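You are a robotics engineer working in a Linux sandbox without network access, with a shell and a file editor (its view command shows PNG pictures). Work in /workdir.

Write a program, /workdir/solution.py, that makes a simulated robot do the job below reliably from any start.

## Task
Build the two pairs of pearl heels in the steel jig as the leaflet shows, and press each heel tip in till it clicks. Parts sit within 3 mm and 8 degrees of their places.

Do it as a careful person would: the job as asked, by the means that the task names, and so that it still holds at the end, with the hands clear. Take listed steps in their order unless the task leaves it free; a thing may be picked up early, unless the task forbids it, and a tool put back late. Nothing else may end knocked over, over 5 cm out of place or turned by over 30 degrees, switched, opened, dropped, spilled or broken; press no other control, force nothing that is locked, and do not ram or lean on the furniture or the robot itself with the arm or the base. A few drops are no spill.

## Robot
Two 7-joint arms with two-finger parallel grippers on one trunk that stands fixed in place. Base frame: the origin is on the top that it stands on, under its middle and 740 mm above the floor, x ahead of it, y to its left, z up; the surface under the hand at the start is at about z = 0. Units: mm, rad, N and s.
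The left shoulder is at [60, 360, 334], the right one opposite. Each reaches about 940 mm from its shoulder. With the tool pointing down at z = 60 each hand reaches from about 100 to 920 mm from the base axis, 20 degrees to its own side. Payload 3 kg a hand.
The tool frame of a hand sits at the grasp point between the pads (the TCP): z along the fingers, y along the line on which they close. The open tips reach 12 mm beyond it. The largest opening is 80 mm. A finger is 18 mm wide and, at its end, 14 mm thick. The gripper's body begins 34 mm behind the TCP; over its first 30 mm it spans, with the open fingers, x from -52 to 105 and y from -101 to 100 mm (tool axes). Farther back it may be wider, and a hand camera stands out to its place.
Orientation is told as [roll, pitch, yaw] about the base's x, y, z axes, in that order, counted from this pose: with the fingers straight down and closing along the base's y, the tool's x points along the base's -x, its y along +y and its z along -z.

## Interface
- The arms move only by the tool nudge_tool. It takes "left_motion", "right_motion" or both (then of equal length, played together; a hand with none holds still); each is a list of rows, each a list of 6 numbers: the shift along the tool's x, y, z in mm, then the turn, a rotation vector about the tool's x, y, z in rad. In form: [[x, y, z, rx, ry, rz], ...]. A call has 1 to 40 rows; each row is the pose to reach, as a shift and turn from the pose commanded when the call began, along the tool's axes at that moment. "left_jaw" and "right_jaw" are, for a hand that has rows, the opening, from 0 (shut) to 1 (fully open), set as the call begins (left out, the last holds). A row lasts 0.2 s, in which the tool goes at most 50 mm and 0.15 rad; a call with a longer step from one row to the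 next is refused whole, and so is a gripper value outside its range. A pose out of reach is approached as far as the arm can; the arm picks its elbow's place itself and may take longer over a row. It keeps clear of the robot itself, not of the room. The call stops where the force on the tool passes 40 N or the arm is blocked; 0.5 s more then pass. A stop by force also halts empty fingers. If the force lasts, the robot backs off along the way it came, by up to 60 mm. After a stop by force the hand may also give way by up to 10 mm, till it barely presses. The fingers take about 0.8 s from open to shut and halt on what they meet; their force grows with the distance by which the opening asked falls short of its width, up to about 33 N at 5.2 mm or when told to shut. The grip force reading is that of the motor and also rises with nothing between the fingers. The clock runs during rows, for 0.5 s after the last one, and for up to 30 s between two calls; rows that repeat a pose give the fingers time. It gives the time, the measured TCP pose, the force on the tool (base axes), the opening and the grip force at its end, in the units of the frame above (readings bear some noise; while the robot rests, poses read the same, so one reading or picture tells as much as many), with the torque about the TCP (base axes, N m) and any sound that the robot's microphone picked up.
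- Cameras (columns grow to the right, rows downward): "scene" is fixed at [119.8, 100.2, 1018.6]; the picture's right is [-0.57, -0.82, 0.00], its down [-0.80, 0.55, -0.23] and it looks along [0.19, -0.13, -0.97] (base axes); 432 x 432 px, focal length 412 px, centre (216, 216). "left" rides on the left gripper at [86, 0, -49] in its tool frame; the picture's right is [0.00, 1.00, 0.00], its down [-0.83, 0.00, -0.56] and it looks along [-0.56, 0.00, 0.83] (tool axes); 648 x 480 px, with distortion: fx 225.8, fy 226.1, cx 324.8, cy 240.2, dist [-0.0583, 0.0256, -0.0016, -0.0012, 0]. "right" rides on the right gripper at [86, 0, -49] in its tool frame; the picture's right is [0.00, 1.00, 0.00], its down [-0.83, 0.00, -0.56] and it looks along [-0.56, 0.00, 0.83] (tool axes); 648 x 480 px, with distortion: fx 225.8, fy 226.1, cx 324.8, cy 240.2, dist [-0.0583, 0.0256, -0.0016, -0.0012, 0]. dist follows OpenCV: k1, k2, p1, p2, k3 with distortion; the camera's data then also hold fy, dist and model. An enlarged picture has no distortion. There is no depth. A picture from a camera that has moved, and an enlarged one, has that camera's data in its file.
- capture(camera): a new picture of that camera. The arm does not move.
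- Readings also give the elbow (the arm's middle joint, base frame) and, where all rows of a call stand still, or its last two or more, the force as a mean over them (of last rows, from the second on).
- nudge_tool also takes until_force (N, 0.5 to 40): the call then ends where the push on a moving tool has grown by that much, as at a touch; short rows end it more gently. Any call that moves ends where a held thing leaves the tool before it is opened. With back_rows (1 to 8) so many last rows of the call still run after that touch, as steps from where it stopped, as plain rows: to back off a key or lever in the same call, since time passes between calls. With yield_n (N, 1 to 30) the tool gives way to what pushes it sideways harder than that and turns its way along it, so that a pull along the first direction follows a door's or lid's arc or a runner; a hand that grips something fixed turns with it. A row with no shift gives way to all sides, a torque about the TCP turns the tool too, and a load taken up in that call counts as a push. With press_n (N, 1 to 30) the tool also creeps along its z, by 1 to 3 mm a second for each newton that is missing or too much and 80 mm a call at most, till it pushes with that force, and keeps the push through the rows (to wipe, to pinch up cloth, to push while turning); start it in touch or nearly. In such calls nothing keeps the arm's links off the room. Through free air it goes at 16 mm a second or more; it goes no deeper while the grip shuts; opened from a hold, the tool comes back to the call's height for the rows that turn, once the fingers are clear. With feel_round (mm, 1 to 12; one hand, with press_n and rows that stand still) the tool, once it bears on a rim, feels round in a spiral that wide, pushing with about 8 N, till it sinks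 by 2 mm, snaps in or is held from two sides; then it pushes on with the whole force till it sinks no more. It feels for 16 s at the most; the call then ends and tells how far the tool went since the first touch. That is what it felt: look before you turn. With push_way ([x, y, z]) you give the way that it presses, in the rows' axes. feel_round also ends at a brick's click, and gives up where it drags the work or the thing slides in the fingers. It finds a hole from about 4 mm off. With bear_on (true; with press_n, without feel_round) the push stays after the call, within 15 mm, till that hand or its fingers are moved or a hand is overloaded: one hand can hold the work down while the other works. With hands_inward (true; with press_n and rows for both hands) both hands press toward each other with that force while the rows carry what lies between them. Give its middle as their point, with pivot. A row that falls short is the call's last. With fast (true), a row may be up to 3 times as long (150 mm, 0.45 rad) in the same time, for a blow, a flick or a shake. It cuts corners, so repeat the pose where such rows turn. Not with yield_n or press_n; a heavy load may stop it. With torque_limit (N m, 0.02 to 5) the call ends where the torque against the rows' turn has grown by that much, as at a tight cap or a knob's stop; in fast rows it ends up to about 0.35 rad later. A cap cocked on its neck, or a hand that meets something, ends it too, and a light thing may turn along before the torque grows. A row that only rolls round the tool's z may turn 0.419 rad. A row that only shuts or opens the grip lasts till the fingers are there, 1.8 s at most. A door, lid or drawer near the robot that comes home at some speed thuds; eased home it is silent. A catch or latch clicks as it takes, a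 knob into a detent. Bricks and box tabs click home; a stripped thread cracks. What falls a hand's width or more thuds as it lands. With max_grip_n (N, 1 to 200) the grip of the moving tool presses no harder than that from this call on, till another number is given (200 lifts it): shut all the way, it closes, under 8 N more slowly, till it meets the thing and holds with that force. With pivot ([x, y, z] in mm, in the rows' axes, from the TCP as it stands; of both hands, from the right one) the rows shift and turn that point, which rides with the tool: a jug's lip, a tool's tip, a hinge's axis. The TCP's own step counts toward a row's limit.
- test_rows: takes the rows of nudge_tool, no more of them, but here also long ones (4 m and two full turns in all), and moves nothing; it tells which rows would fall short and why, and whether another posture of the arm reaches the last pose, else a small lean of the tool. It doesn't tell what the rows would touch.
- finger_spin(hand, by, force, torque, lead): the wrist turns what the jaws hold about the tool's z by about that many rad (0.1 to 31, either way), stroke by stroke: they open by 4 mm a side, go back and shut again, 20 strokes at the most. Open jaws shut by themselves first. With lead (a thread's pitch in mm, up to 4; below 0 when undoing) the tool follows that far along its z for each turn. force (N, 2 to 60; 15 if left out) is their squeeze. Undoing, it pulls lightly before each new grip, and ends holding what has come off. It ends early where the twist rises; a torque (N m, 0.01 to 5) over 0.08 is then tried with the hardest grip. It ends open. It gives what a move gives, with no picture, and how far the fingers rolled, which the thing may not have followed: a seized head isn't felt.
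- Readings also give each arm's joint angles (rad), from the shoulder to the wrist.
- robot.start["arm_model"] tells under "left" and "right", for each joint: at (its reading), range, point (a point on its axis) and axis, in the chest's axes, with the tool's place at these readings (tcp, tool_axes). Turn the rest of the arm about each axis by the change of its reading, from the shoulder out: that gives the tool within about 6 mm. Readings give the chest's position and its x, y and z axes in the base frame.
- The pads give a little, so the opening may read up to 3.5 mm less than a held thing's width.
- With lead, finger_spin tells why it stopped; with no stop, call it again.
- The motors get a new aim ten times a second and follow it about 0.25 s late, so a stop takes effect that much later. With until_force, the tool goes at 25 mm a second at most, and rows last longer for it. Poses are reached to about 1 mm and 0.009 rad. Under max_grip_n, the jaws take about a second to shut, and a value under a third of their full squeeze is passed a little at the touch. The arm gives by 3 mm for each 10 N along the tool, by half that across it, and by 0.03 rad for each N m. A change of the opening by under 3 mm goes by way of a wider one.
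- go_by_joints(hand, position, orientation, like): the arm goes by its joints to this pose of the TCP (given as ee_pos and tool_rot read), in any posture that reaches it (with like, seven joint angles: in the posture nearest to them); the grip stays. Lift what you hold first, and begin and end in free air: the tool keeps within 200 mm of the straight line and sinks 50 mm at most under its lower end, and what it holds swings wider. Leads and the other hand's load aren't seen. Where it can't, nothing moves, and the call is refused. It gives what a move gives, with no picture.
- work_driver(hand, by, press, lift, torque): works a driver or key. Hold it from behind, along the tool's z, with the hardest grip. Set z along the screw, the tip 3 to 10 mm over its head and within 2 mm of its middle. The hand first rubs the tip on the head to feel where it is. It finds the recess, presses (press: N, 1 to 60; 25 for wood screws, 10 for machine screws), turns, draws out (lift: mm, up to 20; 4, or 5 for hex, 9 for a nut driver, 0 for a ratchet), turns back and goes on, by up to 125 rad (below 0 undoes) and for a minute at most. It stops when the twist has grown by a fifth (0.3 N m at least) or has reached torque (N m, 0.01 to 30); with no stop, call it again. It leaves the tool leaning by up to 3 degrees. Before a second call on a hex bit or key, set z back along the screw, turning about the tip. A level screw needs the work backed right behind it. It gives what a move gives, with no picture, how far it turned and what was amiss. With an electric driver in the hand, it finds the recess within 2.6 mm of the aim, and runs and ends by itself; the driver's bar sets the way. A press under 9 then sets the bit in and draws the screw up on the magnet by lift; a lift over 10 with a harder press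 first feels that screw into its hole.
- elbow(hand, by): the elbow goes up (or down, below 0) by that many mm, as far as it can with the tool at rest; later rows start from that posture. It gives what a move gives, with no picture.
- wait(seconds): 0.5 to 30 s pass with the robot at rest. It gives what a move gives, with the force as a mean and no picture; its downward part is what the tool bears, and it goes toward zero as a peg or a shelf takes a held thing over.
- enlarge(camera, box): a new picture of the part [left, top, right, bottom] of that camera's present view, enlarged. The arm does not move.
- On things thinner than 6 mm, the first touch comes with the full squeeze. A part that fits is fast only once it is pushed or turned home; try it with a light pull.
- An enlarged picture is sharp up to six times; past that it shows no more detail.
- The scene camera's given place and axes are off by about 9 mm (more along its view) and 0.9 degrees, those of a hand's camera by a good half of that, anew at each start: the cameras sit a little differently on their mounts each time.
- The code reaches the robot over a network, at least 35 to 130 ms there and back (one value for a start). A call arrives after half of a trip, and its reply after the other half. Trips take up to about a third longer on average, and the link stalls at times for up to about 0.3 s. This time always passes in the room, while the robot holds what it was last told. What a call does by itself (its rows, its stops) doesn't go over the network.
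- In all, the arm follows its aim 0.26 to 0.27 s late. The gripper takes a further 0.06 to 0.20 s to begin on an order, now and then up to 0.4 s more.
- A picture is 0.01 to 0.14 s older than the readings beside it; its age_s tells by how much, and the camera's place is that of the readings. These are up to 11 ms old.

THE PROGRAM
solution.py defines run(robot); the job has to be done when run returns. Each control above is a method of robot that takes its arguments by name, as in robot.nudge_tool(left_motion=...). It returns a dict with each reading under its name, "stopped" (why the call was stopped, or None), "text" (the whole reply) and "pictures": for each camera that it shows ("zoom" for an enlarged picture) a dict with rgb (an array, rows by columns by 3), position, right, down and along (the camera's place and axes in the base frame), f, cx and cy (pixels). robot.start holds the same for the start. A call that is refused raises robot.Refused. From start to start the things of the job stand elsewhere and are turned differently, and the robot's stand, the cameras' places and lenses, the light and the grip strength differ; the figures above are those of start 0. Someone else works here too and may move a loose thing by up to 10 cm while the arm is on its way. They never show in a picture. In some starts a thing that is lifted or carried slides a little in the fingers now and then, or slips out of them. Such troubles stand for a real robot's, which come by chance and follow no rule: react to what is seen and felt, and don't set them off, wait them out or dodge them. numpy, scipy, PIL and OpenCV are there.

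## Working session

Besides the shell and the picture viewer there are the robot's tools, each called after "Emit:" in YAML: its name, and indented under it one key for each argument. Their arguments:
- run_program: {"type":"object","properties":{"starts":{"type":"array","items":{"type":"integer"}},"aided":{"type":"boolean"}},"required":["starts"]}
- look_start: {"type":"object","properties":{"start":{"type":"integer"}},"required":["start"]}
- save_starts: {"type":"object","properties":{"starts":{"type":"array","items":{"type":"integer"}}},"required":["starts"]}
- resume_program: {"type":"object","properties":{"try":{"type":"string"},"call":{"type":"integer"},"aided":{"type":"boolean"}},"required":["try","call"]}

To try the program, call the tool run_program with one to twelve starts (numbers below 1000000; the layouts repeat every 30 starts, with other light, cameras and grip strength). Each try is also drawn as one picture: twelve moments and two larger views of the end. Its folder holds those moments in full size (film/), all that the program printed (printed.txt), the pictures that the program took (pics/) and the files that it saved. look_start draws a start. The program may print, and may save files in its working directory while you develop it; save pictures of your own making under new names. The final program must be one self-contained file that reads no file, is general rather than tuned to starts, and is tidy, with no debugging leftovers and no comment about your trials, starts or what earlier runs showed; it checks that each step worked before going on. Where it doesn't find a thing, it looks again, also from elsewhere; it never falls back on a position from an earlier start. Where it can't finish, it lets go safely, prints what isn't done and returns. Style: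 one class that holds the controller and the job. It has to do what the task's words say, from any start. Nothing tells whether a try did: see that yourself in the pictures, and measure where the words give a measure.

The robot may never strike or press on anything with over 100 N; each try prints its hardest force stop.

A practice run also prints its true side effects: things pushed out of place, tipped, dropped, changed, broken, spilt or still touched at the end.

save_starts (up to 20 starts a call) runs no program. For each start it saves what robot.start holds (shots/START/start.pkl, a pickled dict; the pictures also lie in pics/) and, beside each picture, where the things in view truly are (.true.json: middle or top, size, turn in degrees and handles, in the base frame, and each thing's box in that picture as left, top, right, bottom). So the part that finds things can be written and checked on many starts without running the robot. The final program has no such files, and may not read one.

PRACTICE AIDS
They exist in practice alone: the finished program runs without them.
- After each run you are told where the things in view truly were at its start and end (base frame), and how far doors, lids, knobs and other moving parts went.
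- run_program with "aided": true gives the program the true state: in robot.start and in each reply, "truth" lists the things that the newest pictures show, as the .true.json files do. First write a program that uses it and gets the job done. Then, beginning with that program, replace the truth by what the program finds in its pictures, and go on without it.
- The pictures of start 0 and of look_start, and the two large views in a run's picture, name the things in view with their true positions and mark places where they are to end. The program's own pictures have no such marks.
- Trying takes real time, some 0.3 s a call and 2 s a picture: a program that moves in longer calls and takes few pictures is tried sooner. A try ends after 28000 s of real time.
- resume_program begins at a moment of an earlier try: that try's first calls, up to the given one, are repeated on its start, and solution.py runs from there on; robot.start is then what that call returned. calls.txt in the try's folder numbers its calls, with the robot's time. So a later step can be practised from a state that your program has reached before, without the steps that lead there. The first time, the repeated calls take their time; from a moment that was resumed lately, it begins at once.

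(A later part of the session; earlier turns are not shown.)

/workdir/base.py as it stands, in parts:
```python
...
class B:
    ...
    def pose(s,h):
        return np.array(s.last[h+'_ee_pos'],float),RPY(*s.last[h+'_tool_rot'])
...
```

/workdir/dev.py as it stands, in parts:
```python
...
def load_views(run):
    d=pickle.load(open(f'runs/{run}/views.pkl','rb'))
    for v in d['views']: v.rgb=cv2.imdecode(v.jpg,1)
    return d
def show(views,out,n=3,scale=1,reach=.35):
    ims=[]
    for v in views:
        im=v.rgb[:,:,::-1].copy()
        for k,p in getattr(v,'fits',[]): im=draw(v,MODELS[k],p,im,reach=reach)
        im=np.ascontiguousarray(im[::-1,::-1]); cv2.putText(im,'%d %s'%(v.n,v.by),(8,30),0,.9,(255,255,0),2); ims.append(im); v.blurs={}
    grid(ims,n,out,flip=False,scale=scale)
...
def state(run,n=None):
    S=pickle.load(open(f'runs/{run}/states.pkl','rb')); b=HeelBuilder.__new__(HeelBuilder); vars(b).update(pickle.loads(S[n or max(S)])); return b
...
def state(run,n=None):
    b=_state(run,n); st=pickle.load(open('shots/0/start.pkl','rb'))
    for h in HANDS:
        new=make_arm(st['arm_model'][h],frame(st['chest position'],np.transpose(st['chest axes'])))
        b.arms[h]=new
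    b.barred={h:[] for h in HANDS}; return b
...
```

Emit:
run_program:
  starts: [5,11,14]

```text
start 5: the program ran to its end; ended at 725 s after 463 calls; force stops 0; side effects: none; picture: runs/025_start5/film.png
truly, at the start (base frame, mm): keeper plate middle [466.0, 4.0, 25.0], turned -90.0 degrees; pink heel block middle [442.0, 270.0, 39.0], turned -135.0 degrees; gold crystal ring middle [465.0, -317.0, 13.0], turned -159.0 degrees; white pearl middle [156.0, -29.0, 13.0], turned 118.0 degrees; pink heel block middle [254.0, -359.0, 39.0], turned 59.0 degrees; gold crystal ring middle [512.0, 248.0, 13.0], turned 48.0 degrees; white pearl middle [100.0, 38.0, 15.0], turned -58.0 degrees; silver heel block middle [161.0, -210.0, 35.0], turned 24.0 degrees; silver crystal ring middle [186.0, 217.0, 13.0], turned -87.0 degrees; grey pearl middle [461.0, -229.0, 22.0], turned 150.0 degrees; silver heel block middle [192.0, 263.0, 39.0], turned -12.0 degrees; silver crystal ring middle [335.0, -236.0, 13.0], turned -143.0 degrees; grey pearl middle [220.0, 366.0, 22.0], turned 159.0 degrees; heel tip middle [192.0, -118.0, 21.0], turned -68.0 degrees; heel tip middle [170.0, 156.0, 12.0], turned 60.0 degrees; heel tip middle [246.0, -141.0, 21.0], turned 0.0 degrees
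truly, at the end (base frame, mm): keeper plate middle [466.0, 4.0, 25.0], turned -90.0 degrees; pink heel block middle [353.0, 91.0, 49.0], turned -90.0 degrees; gold crystal ring middle [465.0, -317.0, 13.0], turned -159.0 degrees; white pearl middle [156.0, -29.0, 13.0], turned 118.0 degrees; pink heel block middle [354.0, 33.0, 49.0], turned -90.0 degrees; gold crystal ring middle [512.0, 248.0, 13.0], turned 48.0 degrees; white pearl middle [100.0, 38.0, 15.0], turned -58.0 degrees; silver heel block middle [352.0, -25.0, 52.0], turned -110.0 degrees; silver crystal ring middle [186.0, 217.0, 13.0], turned -88.0 degrees; grey pearl middle [461.0, -229.0, 22.0], turned 150.0 degrees; silver heel block middle [352.0, 245.0, 39.0], turned -79.0 degrees; silver crystal ring middle [335.0, -236.0, 13.0], turned -143.0 degrees; grey pearl middle [220.0, 366.0, 22.0], turned 158.0 degrees; heel tip middle [192.0, -118.0, 21.0], turned -69.0 degrees; heel tip middle [170.0, 156.0, 12.0], turned 60.0 degrees; heel tip middle [246.0, -141.0, 21.0], turned 0.0 degrees
Setback: the block has slipped.
Setback: the block has slipped.
Setback: the way down for the block is not free.
Setback: the way down for the block is not free.
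Setback: there is no way to take the silver block.
Setback: the way down for the block is not free.
Setback: the way down for the block is not free.
Setback: the way down for the block is not free.
Setback: the way down for the block is not free.
Setback: the way down for the block is not free.
Setback: the way down for the block is not free.
Setback: the way down for the block is not free.
Stopped: the silver block could not be put in.
Not done: silver block, silver block, blue keeper, gold ring, gold ring, grey pearl, grey pearl, white pearl, white pearl, silver ring, silver ring, black tip, black tip, black tip, black tip.

start 11: the program ran to its end; ended at 2253 s after 1418 calls; force stops 0; side effects: none; picture: runs/025_start11/film.png
truly, at the start (base frame, mm): keeper plate middle [466.0, -396.0, 25.0], turned -90.0 degrees; pink heel block middle [457.0, -190.0, 39.0], turned 53.0 degrees; gold crystal ring middle [191.0, -424.0, 13.0], turned -4.0 degrees; white pearl middle [317.0, -8.0, 22.0], turned 89.0 degrees; pink heel block middle [327.0, -595.0, 39.0], turned 144.0 degrees; gold crystal ring middle [173.0, -60.0, 9.0], turned 144.0 degrees; white pearl middle [242.0, -516.0, 22.0], turned -157.0 degrees; silver heel block middle [243.0, -721.0, 39.0], turned 171.0 degrees; silver crystal ring middle [244.0, -45.0, 13.0], turned -109.0 degrees; grey pearl middle [400.0, -765.0, 22.0], turned -145.0 degrees; silver heel block middle [85.0, -186.0, 30.0], turned 22.0 degrees; silver crystal ring middle [310.0, -725.0, 13.0], turned -42.0 degrees; grey pearl middle [187.0, -287.0, 22.0], turned -30.0 degrees; heel tip middle [226.0, -211.0, 21.0], turned 31.0 degrees; heel tip middle [266.0, -219.0, 21.0], turned -21.0 degrees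; heel tip middle [160.0, -607.0, 12.0], turned 45.0 degrees
truly, at the end (base frame, mm): keeper plate middle [352.0, -395.0, 38.0], turned 90.0 degrees; pink heel block middle [354.0, -309.0, 49.0], turned -90.0 degrees; gold crystal ring middle [352.0, -367.0, 49.0], turned -1.0 degrees; white pearl middle [352.0, -310.0, 66.0], turned 47.0 degrees; pink heel block middle [354.0, -367.0, 49.0], turned -90.0 degrees; gold crystal ring middle [352.0, -309.0, 49.0], turned 147.0 degrees; white pearl middle [352.0, -367.0, 66.0], turned -73.0 degrees; silver heel block middle [354.0, -425.0, 49.0], turned -89.0 degrees; silver crystal ring middle [353.0, -483.0, 75.0], turned -154.0 degrees; grey pearl middle [352.0, -425.0, 58.0], turned -158.0 degrees; silver heel block middle [354.0, -483.0, 49.0], turned -88.0 degrees; silver crystal ring middle [353.0, -425.0, 75.0], turned 80.0 degrees; grey pearl middle [353.0, -483.0, 58.0], turned 122.0 degrees; heel tip middle [352.0, -309.0, 80.0], turned 47.0 degrees; heel tip middle [275.0, -278.0, 18.0], turned -52.0 degrees; heel tip middle [228.0, -578.0, 18.0], turned 120.0 degrees
Setback: the block has slipped.
Setback: the block has slipped.
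Setback: the block has slipped.
Setback: the block has slipped.
Setback: the grey pearl is no longer there.
Setback: the right hand does not get there that way.
Setback: the right hand does not get there that way.
Setback: the gold ring has moved.
Setback: the ring has slipped.
Setback: the pearl has slipped.
Setback: the pearl has slipped.
Setback: the tip has slipped.
Setback: the tip has slipped.
Setback: the tip does not click home.
Setback: the tip does not click home.
Setback: the tip does not click home.
Setback: the tip does not click home.
Setback: the tip does not click home.
Setback: the tip does not click home.
Setback: the tip does not click home.
Setback: the tip does not click home.
Setback: the tip does not click home.
Setback: the tip does not click home.
Setback: the tip does not click home.
Stopped: the black tip could not be put in.
Not done: black tip, black tip, black tip.

start 14: the program ran to its end; ended at 664 s after 418 calls; force stops 0; side effects: none; picture: runs/025_start14/film.png
truly, at the start (base frame, mm): keeper plate middle [466.0, 104.0, 25.0], turned -90.0 degrees; pink heel block middle [334.0, 424.0, 39.0], turned 107.0 degrees; gold crystal ring middle [346.0, -249.0, 13.0], turned -158.0 degrees; white pearl middle [102.0, 129.0, 13.0], turned 106.0 degrees; pink heel block middle [375.0, -131.0, 39.0], turned 133.0 degrees; gold crystal ring middle [193.0, 219.0, 13.0], turned -101.0 degrees; white pearl middle [242.0, -128.0, 22.0], turned 8.0 degrees; silver heel block middle [250.0, -218.0, 39.0], turned -104.0 degrees; silver crystal ring middle [259.0, 236.0, 13.0], turned -30.0 degrees; grey pearl middle [83.0, -128.0, 13.0], turned -65.0 degrees; silver heel block middle [255.0, 297.0, 44.0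], turned -8.0 degrees; silver crystal ring middle [194.0, -180.0, 13.0], turned 145.0 degrees; grey pearl middle [454.0, 406.0, 22.0], turned 16.0 degrees; heel tip middle [233.0, 482.0, 21.0], turned -30.0 degrees; heel tip middle [189.0, 146.0, 21.0], turned -7.0 degrees; heel tip middle [429.0, 296.0, 21.0], turned -54.0 degrees
truly, at the end (base frame, mm): keeper plate middle [466.0, 104.0, 25.0], turned -90.0 degrees; pink heel block middle [353.0, 345.0, 39.0], turned -65.0 degrees; gold crystal ring middle [346.0, -249.0, 13.0], turned -158.0 degrees; white pearl middle [102.0, 129.0, 13.0], turned 106.0 degrees; pink heel block middle [354.0, 190.0, 53.0], turned -83.0 degrees; gold crystal ring middle [193.0, 219.0, 13.0], turned -101.0 degrees; white pearl middle [242.0, -128.0, 22.0], turned 8.0 degrees; silver heel block middle [250.0, -218.0, 39.0], turned -104.0 degrees; silver crystal ring middle [259.0, 236.0, 13.0], turned -30.0 degrees; grey pearl middle [83.0, -128.0, 13.0], turned -65.0 degrees; silver heel block middle [255.0, 297.0, 44.0], turned -8.0 degrees; silver crystal ring middle [194.0, -180.0, 13.0], turned 145.0 degrees; grey pearl middle [454.0, 406.0, 22.0], turned 16.0 degrees; heel tip middle [189.0, 146.0, 21.0], turned -7.0 degrees; heel tip middle [429.0, 296.0, 21.0], turned -54.0 degrees; heel tip middle [343.0, -200.0, 21.0], turned 163.0 degrees
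Setback: the block has slipped.
Setback: the way down for the block is not free.
Setback: the way down for the block is not free.
Setback: the block has slipped.
Setback: the way down for the block is not free.
Setback: the way down for the block is not free.
Setback: the way down for the block is not free.
Setback: the way down for the block is not free.
Setback: the way down for the block is not free.
Setback: the way down for the block is not free.
Setback: the block has slipped.
Setback: the way down for the block is not free.
Stopped: the pink block could not be put in.
Not done: pink block, pink block, silver block, silver block, blue keeper, gold ring, gold ring, grey pearl, grey pearl, white pearl, white pearl, silver ring, silver ring, black tip, black tip, black tip, black tip.
```

```bash
cd /workdir && for s in 5 14; do echo "=== $s"; grep -v '^  ' runs/025_start$s/log.txt | sed -n '/CHECKPOINT.*ready/,$p' | grep -v "^at\|^base" | cut -c1-190 | head -60; done
```

```text
=== 5
== CHECKPOINT 70 ready cpu 46
take block pink trust 0.70 sup 0.45 [440.36 270.92  29.21] [-0.2   0.01  0.68] [0. 0. 1.] cost 2.21 True
== CHECKPOINT 90 taken cpu 60
DROP block 1.0 0.6 [350.3  90.9 199.1]
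SETBACK the block has slipped
placed block share 0.64 [ 0.46 -0.08  0.99] lean 0.069
placed block share 0.67 [ 0.3  -0.33  0.85] lean 0.075
take block pink trust 0.74 sup 0.49 [350.25  91.03  40.06] [ 0.1  -0.02 -0.37] [-0.07 -0.01  1.  ] cost 2.34 True
== CHECKPOINT 153 taken cpu 106
load block share 0.76 [-11.64   0.1   46.67] d [ 0.52  0.07 -0.54] turn [-5.72  8.68 40.8 ]
load block share 0.75 [-11.62   0.15  46.6 ] d [ 0.02  0.05 -0.07] turn [-0.32 -1.23 -3.53]
peck block 0 [-0.08 -0.24 -2.75]
in [-0.08 -0.24 -0.35]
placed block share 0.66 [-0.06  0.28 -0.81] lean 0.010
== CHECKPOINT 173 done cpu 106
take block pink trust 0.66 sup 0.47 [ 255.62 -359.84   29.  ] [ 0.04 -0.05 -0.17] [-0.01 -0.    1.  ] cost 2.02 True
== CHECKPOINT 190 taken cpu 117
load block share 0.74 [ 1.08  0.17 48.56] d [ 0.38  0.18 -0.5 ] turn [ 0.96  6.06 12.63]
load block share 0.72 [ 1.09  0.21 48.52] d [ 0.01  0.04 -0.04] turn [-0.71 -1.26  2.79]
peck block 0 [ 0.38  0.03 -0.07]
peck block 1 [ 0.17  0.1  -0.17]
peck block 2 [ 0.37 -0.2  -2.57]
in [ 0.37 -0.2  -0.17]
placed block share 0.63 [ 0.08 -0.22 -0.86] lean 0.011
== CHECKPOINT 211 done cpu 118
take block silver trust 0.76 sup 0.40 [ 164.68 -212.28   25.01] [-0.05  0.04 -0.  ] [-0.27  0.    0.96] cost 3.37 True
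== CHECKPOINT 228 taken cpu 133
DROP block 1.0 0.6 [350.9 -25.  198.9]
SETBACK the block has slipped
placed block share 0.34 [-0.02 -0.41  4.5 ] lean 0.096
placed block share 0.19 [0.05 0.   2.91] lean 0.027
take block silver trust 0.63 sup 0.33 [192.01 260.59  29.27] [ 0.12 -0.25  0.59] [0. 0. 1.] cost 2.97 True
== CHECKPOINT 259 taken cpu 149
load block share 0.71 [10.98  0.26 47.66] d [-0.22  0.31  0.31] turn [ 1.59  7.04 10.23]
SETBACK the way down for the block is not free
load block share 0.71 [10.99  0.28 47.67] d [0.01 0.02 0.  ] turn [-0.62  0.92 -1.16]
SETBACK the way down for the block is not free
== CHECKPOINT 289 taken cpu 158
SETBACK there is no way to take the silver block
take block silver trust 0.67 sup 0.43 [351.77 244.66  29.  ] [ 0.03  0.09 -0.3 ] [0.01 0.   1.  ] cost 1.93 True
== CHECKPOINT 314 taken cpu 177
load block share 0.78 [ 0.91  0.14 48.03] d [ 0.42  0.16 -0.77] turn [3.22 7.93 4.74]
SETBACK the way down for the block is not free
load block share 0.77 [ 0.94  0.1  47.99] d [ 0.04 -0.04 -0.04] turn [ 0.73 -0.1   0.15]
SETBACK the way down for the block is not free
take block silver trust 0.68 sup 0.43 [350.3  244.43  29.05] [-0.17  0.03  0.5 ] [0. 0. 1.] cost 1.93 True
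== CHECKPOINT 356 taken cpu 189
load block share 0.75 [-0.55  0.31 49.39] d [-0.25  0.25  0.55] turn [ 3.8  11.15 -4.2 ]
SETBACK the way down for the block is not free
load block share 0.74 [-0.54  0.07 49.33] d [ 0.01 -0.24 -0.06] turn [ 4.61  0.12 -1.41]
SETBACK the way down for the block is not free
take block silver trust 0.66 sup 0.44 [350.72 244.21  29.02] [-0.01  0.02 -0.31] [0.01 0.   1.  ] cost 1.93 True
== CHECKPOINT 400 taken cpu 204
load block share 0.76 [ 1.59  0.16 48.75] d [ 0.17  0.21 -0.54] turn [1.05 6.63 3.5 ]
SETBACK the way down for the block is not free
load block share 0.76 [ 1.58  0.11 48.76] d [-0.01 -0.05  0.01] turn [0.93 1.64 3.96]
SETBACK the way down for the block is not free
take block silver trust 0.66 sup 0.43 [349.91 244.13  28.89] [-0.13 -0.09 -0.1 ] [0.01 0.   1.  ] cost 1.93 True
== CHECKPOINT 443 taken cpu 219
load block share 0.80 [ 0.19  0.23 48.25] d [ 0.34  0.28 -0.37] turn [-0.39  6.45 -1.4 ]
=== 14
== CHECKPOINT 78 ready cpu 57
take block pink trust 0.71 sup 0.40 [ 376.72 -129.35   29.24] [-0.06  0.14  0.49] [-0. -0.  1.] cost 2.87 True
== CHECKPOINT 97 taken cpu 72
DROP block 1.0 0.6 [351.2 191.  199.7]
SETBACK the block has slipped
placed block share 0.23 [-0.   -0.06 -3.15] lean 0.053
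placed block share 0.17 [-0.04  0.08  3.79] lean 0.032
take block pink trust 0.66 sup 0.44 [335.86 424.15  28.98] [-0.07 -0.02 -0.21] [-0.   -0.01  1.  ] cost 2.49 True
== CHECKPOINT 169 taken cpu 126
load block share 0.74 [-12.15   0.22  47.66] d [-0.15  0.23 -0.19] turn [  4.2    1.06 -13.81]
SETBACK the way down for the block is not free
load block share 0.77 [-12.19   0.19  47.73] d [-0.04 -0.03  0.06] turn [0.05 0.97 2.83]
SETBACK the way down for the block is not free
take block pink trust 0.73 sup 0.45 [351.88 343.92  29.14] [ 0.07 -0.49 -1.05] [ 0.   -0.01  1.  ] cost 2.05 True
== CHECKPOINT 215 taken cpu 147
SETBACK the block has slipped
take block pink trust 0.74 sup 0.32 [359.2  298.42  29.16] [-0.09  0.13 -0.49] [-0.01 -0.    1.  ] cost 1.94 True
== CHECKPOINT 240 taken cpu 172
load block share 0.75 [ 0.84  0.17 47.83] d [ 0.81  0.3  -1.1 ] turn [ -5.29   4.81 -26.82]
SETBACK the way down for the block is not free
load block share 0.74 [ 0.86  0.12 47.85] d [ 0.01 -0.05  0.02] turn [ 1.17  0.89 -0.98]
SETBACK the way down for the block is not free
take block pink trust 0.73 sup 0.48 [351.65 344.71  29.07] [-0.17 -0.05  0.37] [0. 0. 1.] cost 1.94 True
== CHECKPOINT 286 taken cpu 193
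load block share 0.72 [-0.27  0.   49.16] d [0.45 0.06 0.3 ] turn [ 2.44 12.97  1.6 ]
SETBACK the way down for the block is not free
load block share 0.73 [-0.3  -0.03 49.12] d [-0.02 -0.03 -0.04] turn [ 1.05 -0.38  1.89]
SETBACK the way down for the block is not free
take block pink trust 0.73 sup 0.48 [352.24 344.    29.14] [ 0.4  -0.01 -1.1 ] [0.01 0.   1.  ] cost 1.94 True
== CHECKPOINT 331 taken cpu 211
load block share 0.75 [ 0.75  0.16 48.37] d [ 0.97  0.12 -1.29] turn [ 3.82  4.89 -1.16]
SETBACK the way down for the block is not free
load block share 0.74 [ 0.75 -0.07 48.3 ] d [-0.   -0.23 -0.07] turn [ 4.88 -0.84 -0.2 ]
SETBACK the way down for the block is not free
take block pink trust 0.73 sup 0.47 [353.06 344.34  29.29] [ 0.16  0.1  -0.86] [0. 0. 1.] cost 1.93 True
SETBACK the block has slipped
take block pink trust 0.75 sup 0.35 [352.67 344.65  29.21] [ 0.15 -0.05 -0.44] [0.01 0.   1.  ] cost 1.94 True
== CHECKPOINT 398 taken cpu 243
load block share 0.74 [ 1.1   0.16 49.32] d [ 1.31  0.16 -0.51] turn [ 2.73  5.58 36.9 ]
SETBACK the way down for the block is not free
== CHECKPOINT 418 end cpu 248
```

View /workdir/runs/025_start5/film.png

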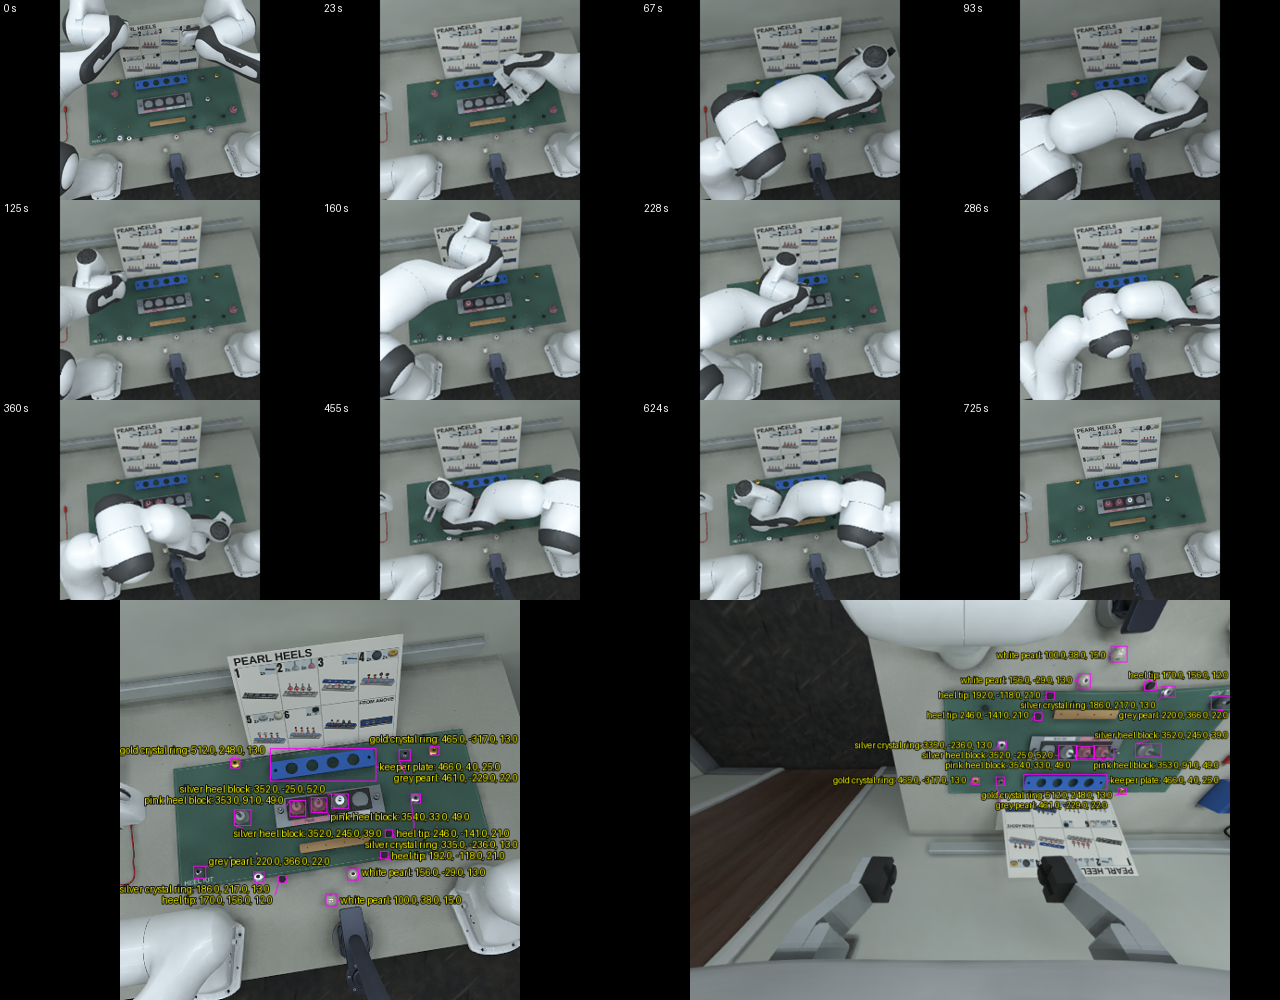

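```bash
cd /workdir && export OMP_NUM_THREADS=1 OPENBLAS_NUM_THREADS=1; cat > w/t1.py <<'E'
from dev import *
for r,ns in (('025_start5',(259,289,314)),('025_start14',(169,215))):
  for n in ns:
    b=state(r,n); print(r,n,[(t.colour,t.pose[:3,3],t.pose[:3,2],round(t.trust,2),t.placed) for t in b.things if t.kind=='block'])
d=load_views('025_start11'); 
V=[v for v in d['views'] if v.by in('seen_in_place',)][-4:]
print([(v.n,v.by) for v in V])
show(V,'v/a.png',4,.7)
E
./py w/t1.py; grep -v '^  ' runs/025_start11/log.txt | grep "DROP\|SETB\|^take\|^placed\|^press\|^drag" | cut -c1-170 | head -75
```

```text
025_start5 259 [('silver', array([ 308.88, -101.37,   41.82]), array([ 0.99, -0.01, -0.14]), np.float64(0.55), False), ('silver', array([308.62,   1.38,  41.31]), array([ 0.99,  0.  , -0.14]), np.float64(0.59), False), ('pink', array([350.81,  91.2 ,  19.79]), array([ 0., -0.,  1.]), 1.0, True), ('pink', array([350.87,  33.2 ,  19.79]), array([ 0., -0.,  1.]), 1.0, True), ('silver', array([192.13, 260.32,   9.86]), array([0., 0., 1.]), np.float64(0.63), False)]
025_start5 289 [('pink', array([350.81,  91.2 ,  19.79]), array([ 0., -0.,  1.]), 1.0, True), ('pink', array([350.87,  33.2 ,  19.79]), array([ 0., -0.,  1.]), 1.0, True), ('silver', array([315.34,   6.42,  44.72]), array([ 0.94,  0.02, -0.35]), np.float64(0.57), False)]
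025_start5 314 [('pink', array([350.81,  91.2 ,  19.79]), array([ 0., -0.,  1.]), 1.0, True), ('pink', array([350.87,  33.2 ,  19.79]), array([ 0., -0.,  1.]), 1.0, True), ('silver', array([315.34,   6.42,  44.72]), array([ 0.94,  0.02, -0.35]), np.float64(0.57), False), ('silver', array([351.63, 244.73,   8.7 ]), array([0.01, 0.  , 1.  ]), np.float64(0.67), False)]
025_start14 169 [('silver', array([ 247.74, -218.21,    8.85]), array([ 0., -0.,  1.]), np.float64(0.62), False), ('silver', array([308.84,  52.08,  41.39]), array([ 0.99, -0.01, -0.14]), np.float64(0.56), False), ('pink', array([309.27, 156.15,  41.66]), array([ 0.99, -0.  , -0.13]), np.float64(0.54), False), ('silver', array([253.71, 302.85,  15.68]), array([ 0.07, -0.24,  0.97]), np.float64(0.72), False), ('pink', array([335.84, 424.27,   8.78]), array([-0.  , -0.01,  1.  ]), np.float64(0.66), False)]
025_start14 215 [('silver', array([ 247.74, -218.21,    8.85]), array([ 0., -0.,  1.]), np.float64(0.62), False), ('silver', array([308.84,  52.08,  41.39]), array([ 0.99, -0.01, -0.14]), np.float64(0.56), False), ('pink', array([309.27, 156.15,  41.66]), array([ 0.99, -0.  , -0.13]), np.float64(0.54), False), ('silver', array([252.89, 302.12,  14.25]), array([ 0.06, -0.24,  0.97]), np.float64(0.83), False), ('pink', array([351.91, 343.61,   8.09]), array([ 0.  , -0.01,  1.  ]), np.float64(0.73), False)]
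[(934, 'seen_in_place'), (969, 'seen_in_place'), (1032, 'seen_in_place'), (1206, 'seen_in_place')]
take block pink trust 0.76 sup 0.42 [ 327.97 -592.61   29.24] [0.08 0.06 0.25] [ 0. -0.  1.] cost 3.25 True
SETBACK the block has slipped
take block pink trust 0.78 sup 0.40 [ 329.32 -592.53   29.  ] [0.01 0.01 0.03] [-0. -0.  1.] cost 3.12 True
DROP block 0.4 0.6 [ 338.9 -479.3  209.9]
SETBACK the block has slipped
take block pink trust 0.74 sup 0.50 [ 458.95 -191.58   29.01] [-0.23  0.06 -1.09] [-0.01  0.01  1.  ] cost 3.08 True
placed block share 0.73 [ 0.19  0.19 -1.25] lean 0.010
take block pink trust 0.71 sup 0.46 [ 287.21 -469.24   33.29] [-0.16 -0.2   0.38] [-0.28  0.    0.96] cost 4.99 True
placed block share 0.74 [ 0.14  0.23 -0.8 ] lean 0.007
take block silver trust 0.70 sup 0.44 [ 243.15 -718.74   29.1 ] [0.01 0.1  0.22] [0. 0. 1.] cost 3.74 True
DROP block 0.7 0.0 [ 317.9 -514.1  170.1]
SETBACK the block has slipped
take block silver trust 0.77 sup 0.43 [ 291.7  -523.08   35.11] [-0.07  0.18  0.37] [-0.35 -0.    0.94] cost 4.83 True
placed block share 0.67 [ 0.22 -0.26 -1.44] lean 0.008
take block silver trust 0.69 sup 0.43 [  86.91 -187.52   17.12] [ 0.01 -0.06  0.34] [-0.01 -0.    1.  ] cost 5.06 True
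DROP block 0.4 0.0 [ 191.2 -305.9  170. ]
SETBACK the block has slipped
take pearl grey trust 0.67 sup 0.40 [ 186.67 -288.08   20.8 ] [0.36 0.86 1.27] [-0. -0.  1.] cost 5.06 True
SETBACK the grey pearl is no longer there
SETBACK the right hand does not get there that way
SETBACK the right hand does not get there that way
take ring gold trust 0.85 sup 0.66 [ 191.31 -423.91   12.76] [0.04 0.09 0.68] [ 0. -0.  1.] cost 15.83 True
drag 5.65872608686654 left [-11.65  43.47   0.  ] [-0.6   0.11 -0.8 ] [ 201.   -325.23   28.31] [28.21]
take block silver trust 0.79 sup 0.53 [ 202.11 -307.9    28.84] [0.02 0.   0.01] [0. 0. 1.] cost 5.02 True
placed block share 0.72 [ 0.36  0.11 -1.03] lean 0.007
placed keeper share 0.62 [ 0.18 -0.55 -0.  ] lean 0.003
take ring gold trust 0.86 sup -0.04 [172.95 -59.92   8.93] [ 0.03 -0.01 -0.04] [-0.45  0.01  0.89] cost 4.24 True
SETBACK the gold ring has moved
take ring gold trust 0.77 sup 0.46 [116.35 -27.96   3.91] [ 0.29 -0.16  0.51] [-0.  0.  1.] cost 4.08 True
DROP ring 0.4 0 [ 210.7 -140.5  171. ]
SETBACK the ring has slipped
take ring gold trust 0.85 sup 0.57 [ 211.53 -141.37   13.  ] [-0.18  0.14  0.18] [ 0. -0.  1.] cost 2.88 True
placed ring share 0.74 [ 0.71 -0.33 -0.42] lean 0.005
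take ring gold trust 0.82 sup 0.46 [ 352.19 -635.65   12.94] [ 0.21 -0.19 -0.7 ] [ 0. -0.  1.] cost 4.68 True
placed ring share 0.71 [ 0.37 -0.22 -0.3 ] lean 0.006
take pearl grey trust 0.65 sup 0.40 [ 399.85 -765.02   22.13] [ 0.08 -0.07 -0.31] [ 0. -0.  1.] cost 3.10 True
DROP pearl 0.4 0 [ 379.6 -629.4  168.8]
SETBACK the pearl has slipped
take pearl grey trust 0.57 sup 0.47 [ 379.07 -629.06   22.06] [ 0.04  0.04 -0.11] [0. 0. 1.] cost 3.17 True
placed pearl share 0.59 [ 0.18  0.15 -1.03] lean 0.005
take pearl grey trust 0.59 sup 0.37 [ 350.22 -115.57   21.97] [ 0.07  0.14 -0.42] [-0.  0.  1.] cost 2.89 True
placed pearl share 0.56 [ 0.9   0.49 -0.63] lean 0.004
take pearl white trust 0.63 sup 0.51 [316.57  -7.57  21.78] [ 0.25 -0.08  0.07] [0. 0. 1.] cost 3.05 True
placed pearl share 0.81 [ 1.12 -0.1  -0.39] lean 0.003
take pearl white trust 0.77 sup 0.52 [ 241.71 -516.08   21.71] [ 0.05 -0.03 -0.3 ] [ 0. -0.  1.] cost 4.21 True
DROP pearl 1.0 0 [ 354.3 -366.8  129.2]
SETBACK the pearl has slipped
placed pearl share 0.82 [ 0.05 -0.6  -0.66] lean 0.002
take ring silver trust 0.81 sup 0.47 [ 310.34 -725.14   12.85] [-0.12  0.44  1.17] [ 0. -0.  1.] cost 4.54 True
placed ring share 0.76 [ 0.9  -0.1  -0.13] lean 0.009
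take ring silver trust 0.82 sup 0.51 [243.49 -45.2   12.93] [0.12 0.23 0.25] [0. 0. 1.] cost 4.46 True
placed ring share 0.80 [ 0.43  0.06 -0.83] lean 0.002
take tip black trust 0.79 sup 0.31 [ 265.23 -219.14   26.28] [ 0.1  -0.1  -0.28] [ 0. -0.  1.] cost 2.33 True
DROP tip 0.4 0.6 [ 301.2 -255.3  210. ]
SETBACK the tip has slipped
take tip black trust 0.76 sup 0.36 [ 226.21 -211.05   26.34] [ 0.15  0.08 -0.38] [0. 0. 1.] cost 2.33 True
placed tip share 0.84 [ 0.41 -0.18  5.16] lean 0.029
press 20 [ 0.35 -0.56  0.3 ] True
take tip black trust 0.83 sup 0.60 [ 160.35 -606.76   17.35] [-0.05 -0.07  0.1 ] [-0.  0.  1.] cost 3.91 True
SETBACK the tip has slipped
take tip black trust 0.67 sup 0.52 [ 221.64 -556.68   26.37] [-0.19  0.31  2.3 ] [-0.1   0.11  0.99] cost 4.03 True
placed tip share 0.48 [-0.14 -0.13  0.44] lean 0.012
press 20 [0.58 0.24 8.2 ] False
press 28 [ 1.98 -0.36  8.  ] False
press 36 [-0.62  1.04  4.9 ] False
SETBACK the tip does not click home
press 20 [  0.88  -0.46 -11.7 ] False
press 28 [  0.78  -0.46 -11.5 ] False
press 36 [  1.08   1.14 -11.5 ] False
SETBACK the tip does not click home
press 20 [  1.28   0.04 -11.5 ] False
press 28 [  0.48   0.74 -11.6 ] False
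press 36 [  0.28  -0.36 -11.7 ] False
SETBACK the tip does not click home
press 20 [  1.18   0.24 -11.9 ] False
```

View /workdir/v/a.png

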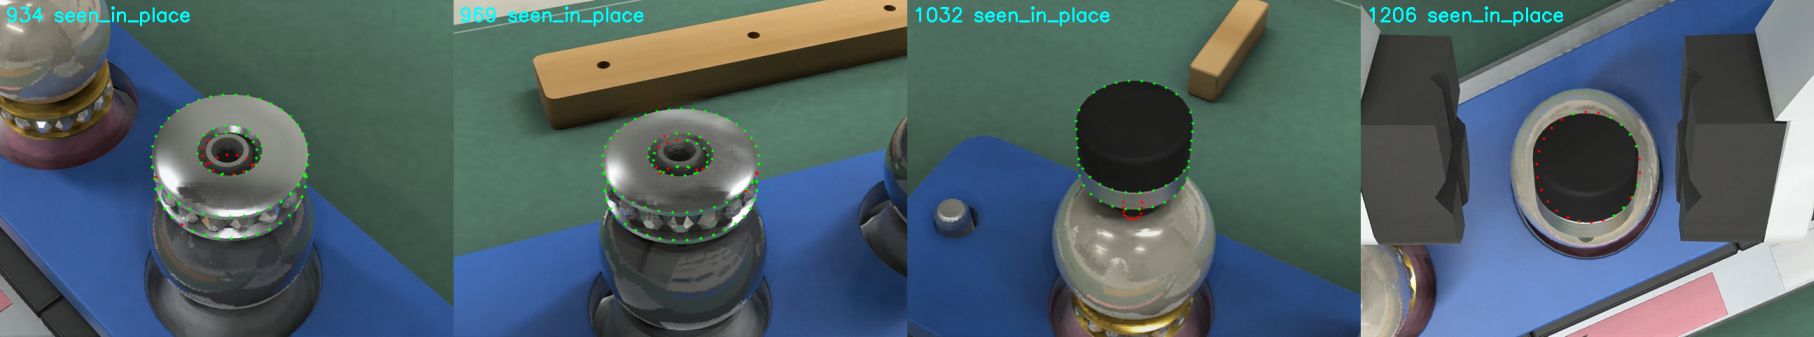

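```bash
cd /workdir && export OMP_NUM_THREADS=1 OPENBLAS_NUM_THREADS=1; awk '/take tip black trust 0.67/{p=1} p{print; n++} n>62{exit}' runs/025_start11/log.txt | cut -c1-200; cat > w/t1.py <<'E'
from dev import *
d=load_views('025_start11'); 
V=[v for v in d['views'] if 1160<=v.n<=1206 and getattr(v,'fits',None)]
print([(v.n,v.by) for v in V])
show(V,'v/a.png',4,.7)
E
./py w/t1.py
```

```text
take tip black trust 0.67 sup 0.52 [ 221.64 -556.68   26.37] [-0.19  0.31  2.3 ] [-0.1   0.11  0.99] cost 4.03 True
  1149 nu r t 1758 [222.0, -556.4, 57.7] [0.0, 0.525, -0.789] F [0.7, -0.3, -0.1] w 32.0 0.1 {'until_force': 8}  
  1150 nu r t 1760 [221.2, -556.0, 49.1] [0.0, 0.525, -0.789] F [-0.3, -0.9, 0.0] w 32.0 0.0 {'until_force': 8}  
  1151 nu r t 1761 [222.6, -556.4, 41.8] [0.0, 0.525, -0.789] F [-0.5, 0.6, -0.4] w 32.0 0.2 {'until_force': 8}  
  1152 nu r t 1762 [221.4, -557.5, 34.6] [0.0, 0.525, -0.789] F [0.1, -0.2, -0.8] w 32.0 0.1 {'until_force': 5}  
at [-0.34 -0.85 -0.76]
  1153 nu r t 1764 [221.7, -557.3, 35.1] [0.0, 0.524, -0.789] F [0.7, -0.4, 0.2] w 16.9 24.2 {'right_jaw': 0.0}  
  1154 nu r t 1766 [222.0, -556.8, 145.1] [0.0, 0.525, -0.789] F [-0.1, 0.2, -0.2] w 16.9 24.2   
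== CHECKPOINT 1154 taken cpu 558
  1155 go r t 1769 [352.7, -367.8, 133.5] [0.007, 0.67, -0.262] F [0.1, 0.4, 0.3] w 16.9 23.9   
load tip share 0.63 [-4.07  0.08  7.14] d [-1.57  0.08  1.15] turn [ 252.52  -61.9  -296.52]
  1159 nu r t 1771 [351.6, -369.4, 135.4] [0.009, 0.742, -0.38] F [0.3, 0.2, -0.1] w 16.9 23.4   
  1161 nu r t 1772 [352.6, -368.7, 120.2] [0.009, 0.742, -0.389] F [-0.2, 0.6, -0.4] w 16.9 24.0 {'until_force': 8}  
load tip share 0.76 [-3.47  0.09  6.64] d [ 0.6   0.01 -0.5 ] turn [ 185.8   -81.77 -191.19]
base keeper share 0.57 [ 0.67 -0.52 -0.33]
seat share 0.07 [-0.8   0.23 -0.  ]
  1164 nu r t 1775 [353.8, -368.3, 115.0] [0.003, 0.817, -0.391] F [0.4, 0.1, 0.1] w 16.9 24.1 {'until_force': 8}  
  1165 nu r t 1776 [353.6, -368.4, 112.3] [0.005, 0.819, -0.391] F [0.3, 0.0, 0.4] w 16.9 24.1 {'until_force': 8}  
  1166 nu r t 1777 [354.1, -368.3, 108.4] [0.005, 0.817, -0.391] F [0.3, -0.5, 0.0] w 16.9 23.9 {'until_force': 8}  
  1167 nu r t 1777 [354.2, -368.2, 105.8] [0.005, 0.819, -0.391] F [-0.2, 0.0, -0.2] w 16.9 23.9 {'until_force': 8}  
  1168 nu r t 1779 [353.5, -368.4, 103.8] [0.005, 0.819, -0.391] F [0.4, -0.1, 0.5] w 16.9 23.9 {'until_force': 4.0} stopped in row 7 (right hand): FORCE 
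peck tip 0 [-0.31 -0.1  -0.13]
  1169 nu r t 1781 [353.4, -367.1, 104.0] [0.005, 0.819, -0.391] F [0.0, -0.2, 1.4] w 16.9 24.2 {'until_force': 4.2} stopped in row 7 (right hand): FORCE 
peck tip 1 [-0.41  1.2   0.07]
  1170 nu r t 1783 [353.8, -369.4, 104.2] [0.003, 0.822, -0.391] F [-1.6, -0.3, 1.8] w 16.9 23.9 {'until_force': 4.4} stopped in row 7 (right hand): FORCE 
peck tip 2 [-0.09 -1.11  0.28]
  1171 nu r t 1785 [354.8, -367.5, 104.2] [0.003, 0.822, -0.391] F [0.3, 0.3, 0.9] w 16.9 24.3 {'until_force': 4.6} stopped in row 7 (right hand): FORCE 
peck tip 3 [0.91 0.79 0.28]
  1172 nu r t 1787 [353.2, -368.6, 104.2] [0.004, 0.82, -0.391] F [0.6, -0.7, 0.9] w 16.9 24.3 {'until_force': 4.8} stopped in row 6 (right hand): FORCE 
peck tip 4 [-0.64 -0.31  0.27]
  1173 nu r t 1789 [354.1, -368.6, 103.8] [0.004, 0.822, -0.391] F [-1.1, -0.3, 1.9] w 16.9 23.7 {'until_force': 5.0} stopped in row 6 (right hand): FORCE 
peck tip 5 [ 0.22 -0.29 -0.12]
  1174 nu r t 1791 [354.6, -367.1, 104.0] [0.004, 0.822, -0.391] F [-1.0, 0.6, 1.0] w 16.9 24.1 {'until_force': 5.2} stopped in row 8 (right hand): FORCE 
peck tip 6 [0.72 1.21 0.08]
  1175 nu r t 1793 [352.6, -369.1, 104.4] [0.014, 0.815, -0.384] F [0.9, 0.4, 1.1] w 16.9 24.4 {'until_force': 5.4} stopped in row 6 (right hand): FORCE 
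peck tip 7 [-1.06 -0.7   0.46]
  1176 nu r t 1795 [353.7, -368.5, 103.9] [0.003, 0.822, -0.391] F [0.4, -0.1, 2.0] w 16.9 24.3 {'until_force': 5.6} stopped in row 7 (right hand): FORCE 
peck tip 8 [-0.19 -0.21 -0.02]
  1177 nu r t 1797 [353.7, -367.7, 104.0] [0.003, 0.822, -0.391] F [-0.1, -0.5, 1.1] w 17.0 23.5 {'until_force': 5.8} stopped in row 7 (right hand): FORCE 
peck tip 9 [-0.19  0.59  0.08]
  1178 nu r t 1799 [353.8, -369.9, 104.0] [0.003, 0.822, -0.391] F [-0.4, -0.2, 1.0] w 17.0 23.8 {'until_force': 6.0} stopped in row 7 (right hand): FORCE 
peck tip 10 [-0.09 -1.61  0.08]
  1179 nu r t 1801 [354.1, -367.2, 104.2] [0.003, 0.822, -0.391] F [0.8, -0.4, 0.7] w 17.0 24.0 {'until_force': 6.2} stopped in row 6 (right hand): FORCE 
peck tip 11 [0.21 1.09 0.28]
  1180 nu r t 1803 [352.4, -368.7, 104.1] [0.014, 0.817, -0.384] F [-0.2, 0.0, 1.4] w 17.0 23.8 {'until_force': 6.4} stopped in row 7 (right hand): FORCE 
peck tip 12 [-1.31 -0.28  0.16]
  1181 nu r t 1805 [355.5, -368.2, 104.4] [0.004, 0.822, -0.391] F [-0.1, 0.2, 1.9] w 17.0 23.9 {'until_force': 6.6} stopped in row 7 (right hand): FORCE 
peck tip 13 [1.62 0.11 0.48]
  1182 nu r t 1807 [353.7, -367.4, 104.1] [0.005, 0.822, -0.391] F [0.4, 0.3, 1.2] w 17.0 24.3 {'until_force': 6.8} stopped in row 7 (right hand): FORCE 
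peck tip 14 [-0.18  0.93  0.18]
  1183 nu r t 1809 [354.0, -369.9, 103.9] [0.004, 0.822, -0.391] F [-0.5, -0.9, 1.8] w 17.0 23.7 {'until_force': 7.0} stopped in row 7 (right hand): FORCE 
peck tip 15 [ 0.12 -1.59 -0.02]
  1184 nu r t 1826 [354.4, -370.1, 103.0] [0.005, 0.824, -0.408] F [-0.7, 0.2, 7.4] w 16.9 23.7 {'press_n': 6, 'feel_round': 2}  {'the right tool went since the first touch': [0.4, -0.3, -0.8]}
  1185 nu r t 1828 [352.0, -367.3, 117.5] [0.005, 0.822, -0.367] F [0.2, -0.3, 0.2] w 16.9 24.1 {'until_force': 8}  
load tip share 0.75 [-3.25  0.02  6.26] d [ 0.22 -0.07 -0.38] turn [ 24.03 -80.91 -21.42]
base keeper share 0.57 [ 0.5   0.41 -0.17]
seat share 0.12 [-0.47  0.24 -0.  ]
  1188 nu r t 1829 [352.9, -367.8, 112.6] [0.003, 0.902, -0.368] F [0.5, 0.2, 0.7] w 16.9 23.8 {'until_force': 8}  
  1189 nu r t 1830 [354.5, -367.2, 110.8] [0.004, 0.901, -0.368] F [0.2, 0.1, 0.0] w 16.9 24.2 {'until_force': 8}  
  1190 nu r t 1831 [354.4, -367.4, 108.9] [0.004, 0.901, -0.368] F [0.3, -0.3, 0.1] w 16.9 23.7 {'until_force': 8}  
  1191 nu r t 1832 [354.9, -365.8, 106.5] [0.004, 0.901, -0.368] F [-0.2, 0.9, 0.6] w 16.9 23.4 {'until_force': 8}  
  1192 nu r t 1834 [353.9, -367.6, 103.1] [0.004, 0.901, -0.368] F [-0.2, -0.5, 0.8] w 16.9 23.3 {'until_force': 4.0} stopped in row 7 (right hand): FORCE 
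peck tip 0 [-0.19 -0.2  -0.36]
[(1162, 'study_load'), (1163, 'study_seat'), (1186, 'study_load'), (1187, 'study_seat'), (1206, 'seen_in_place')]
```

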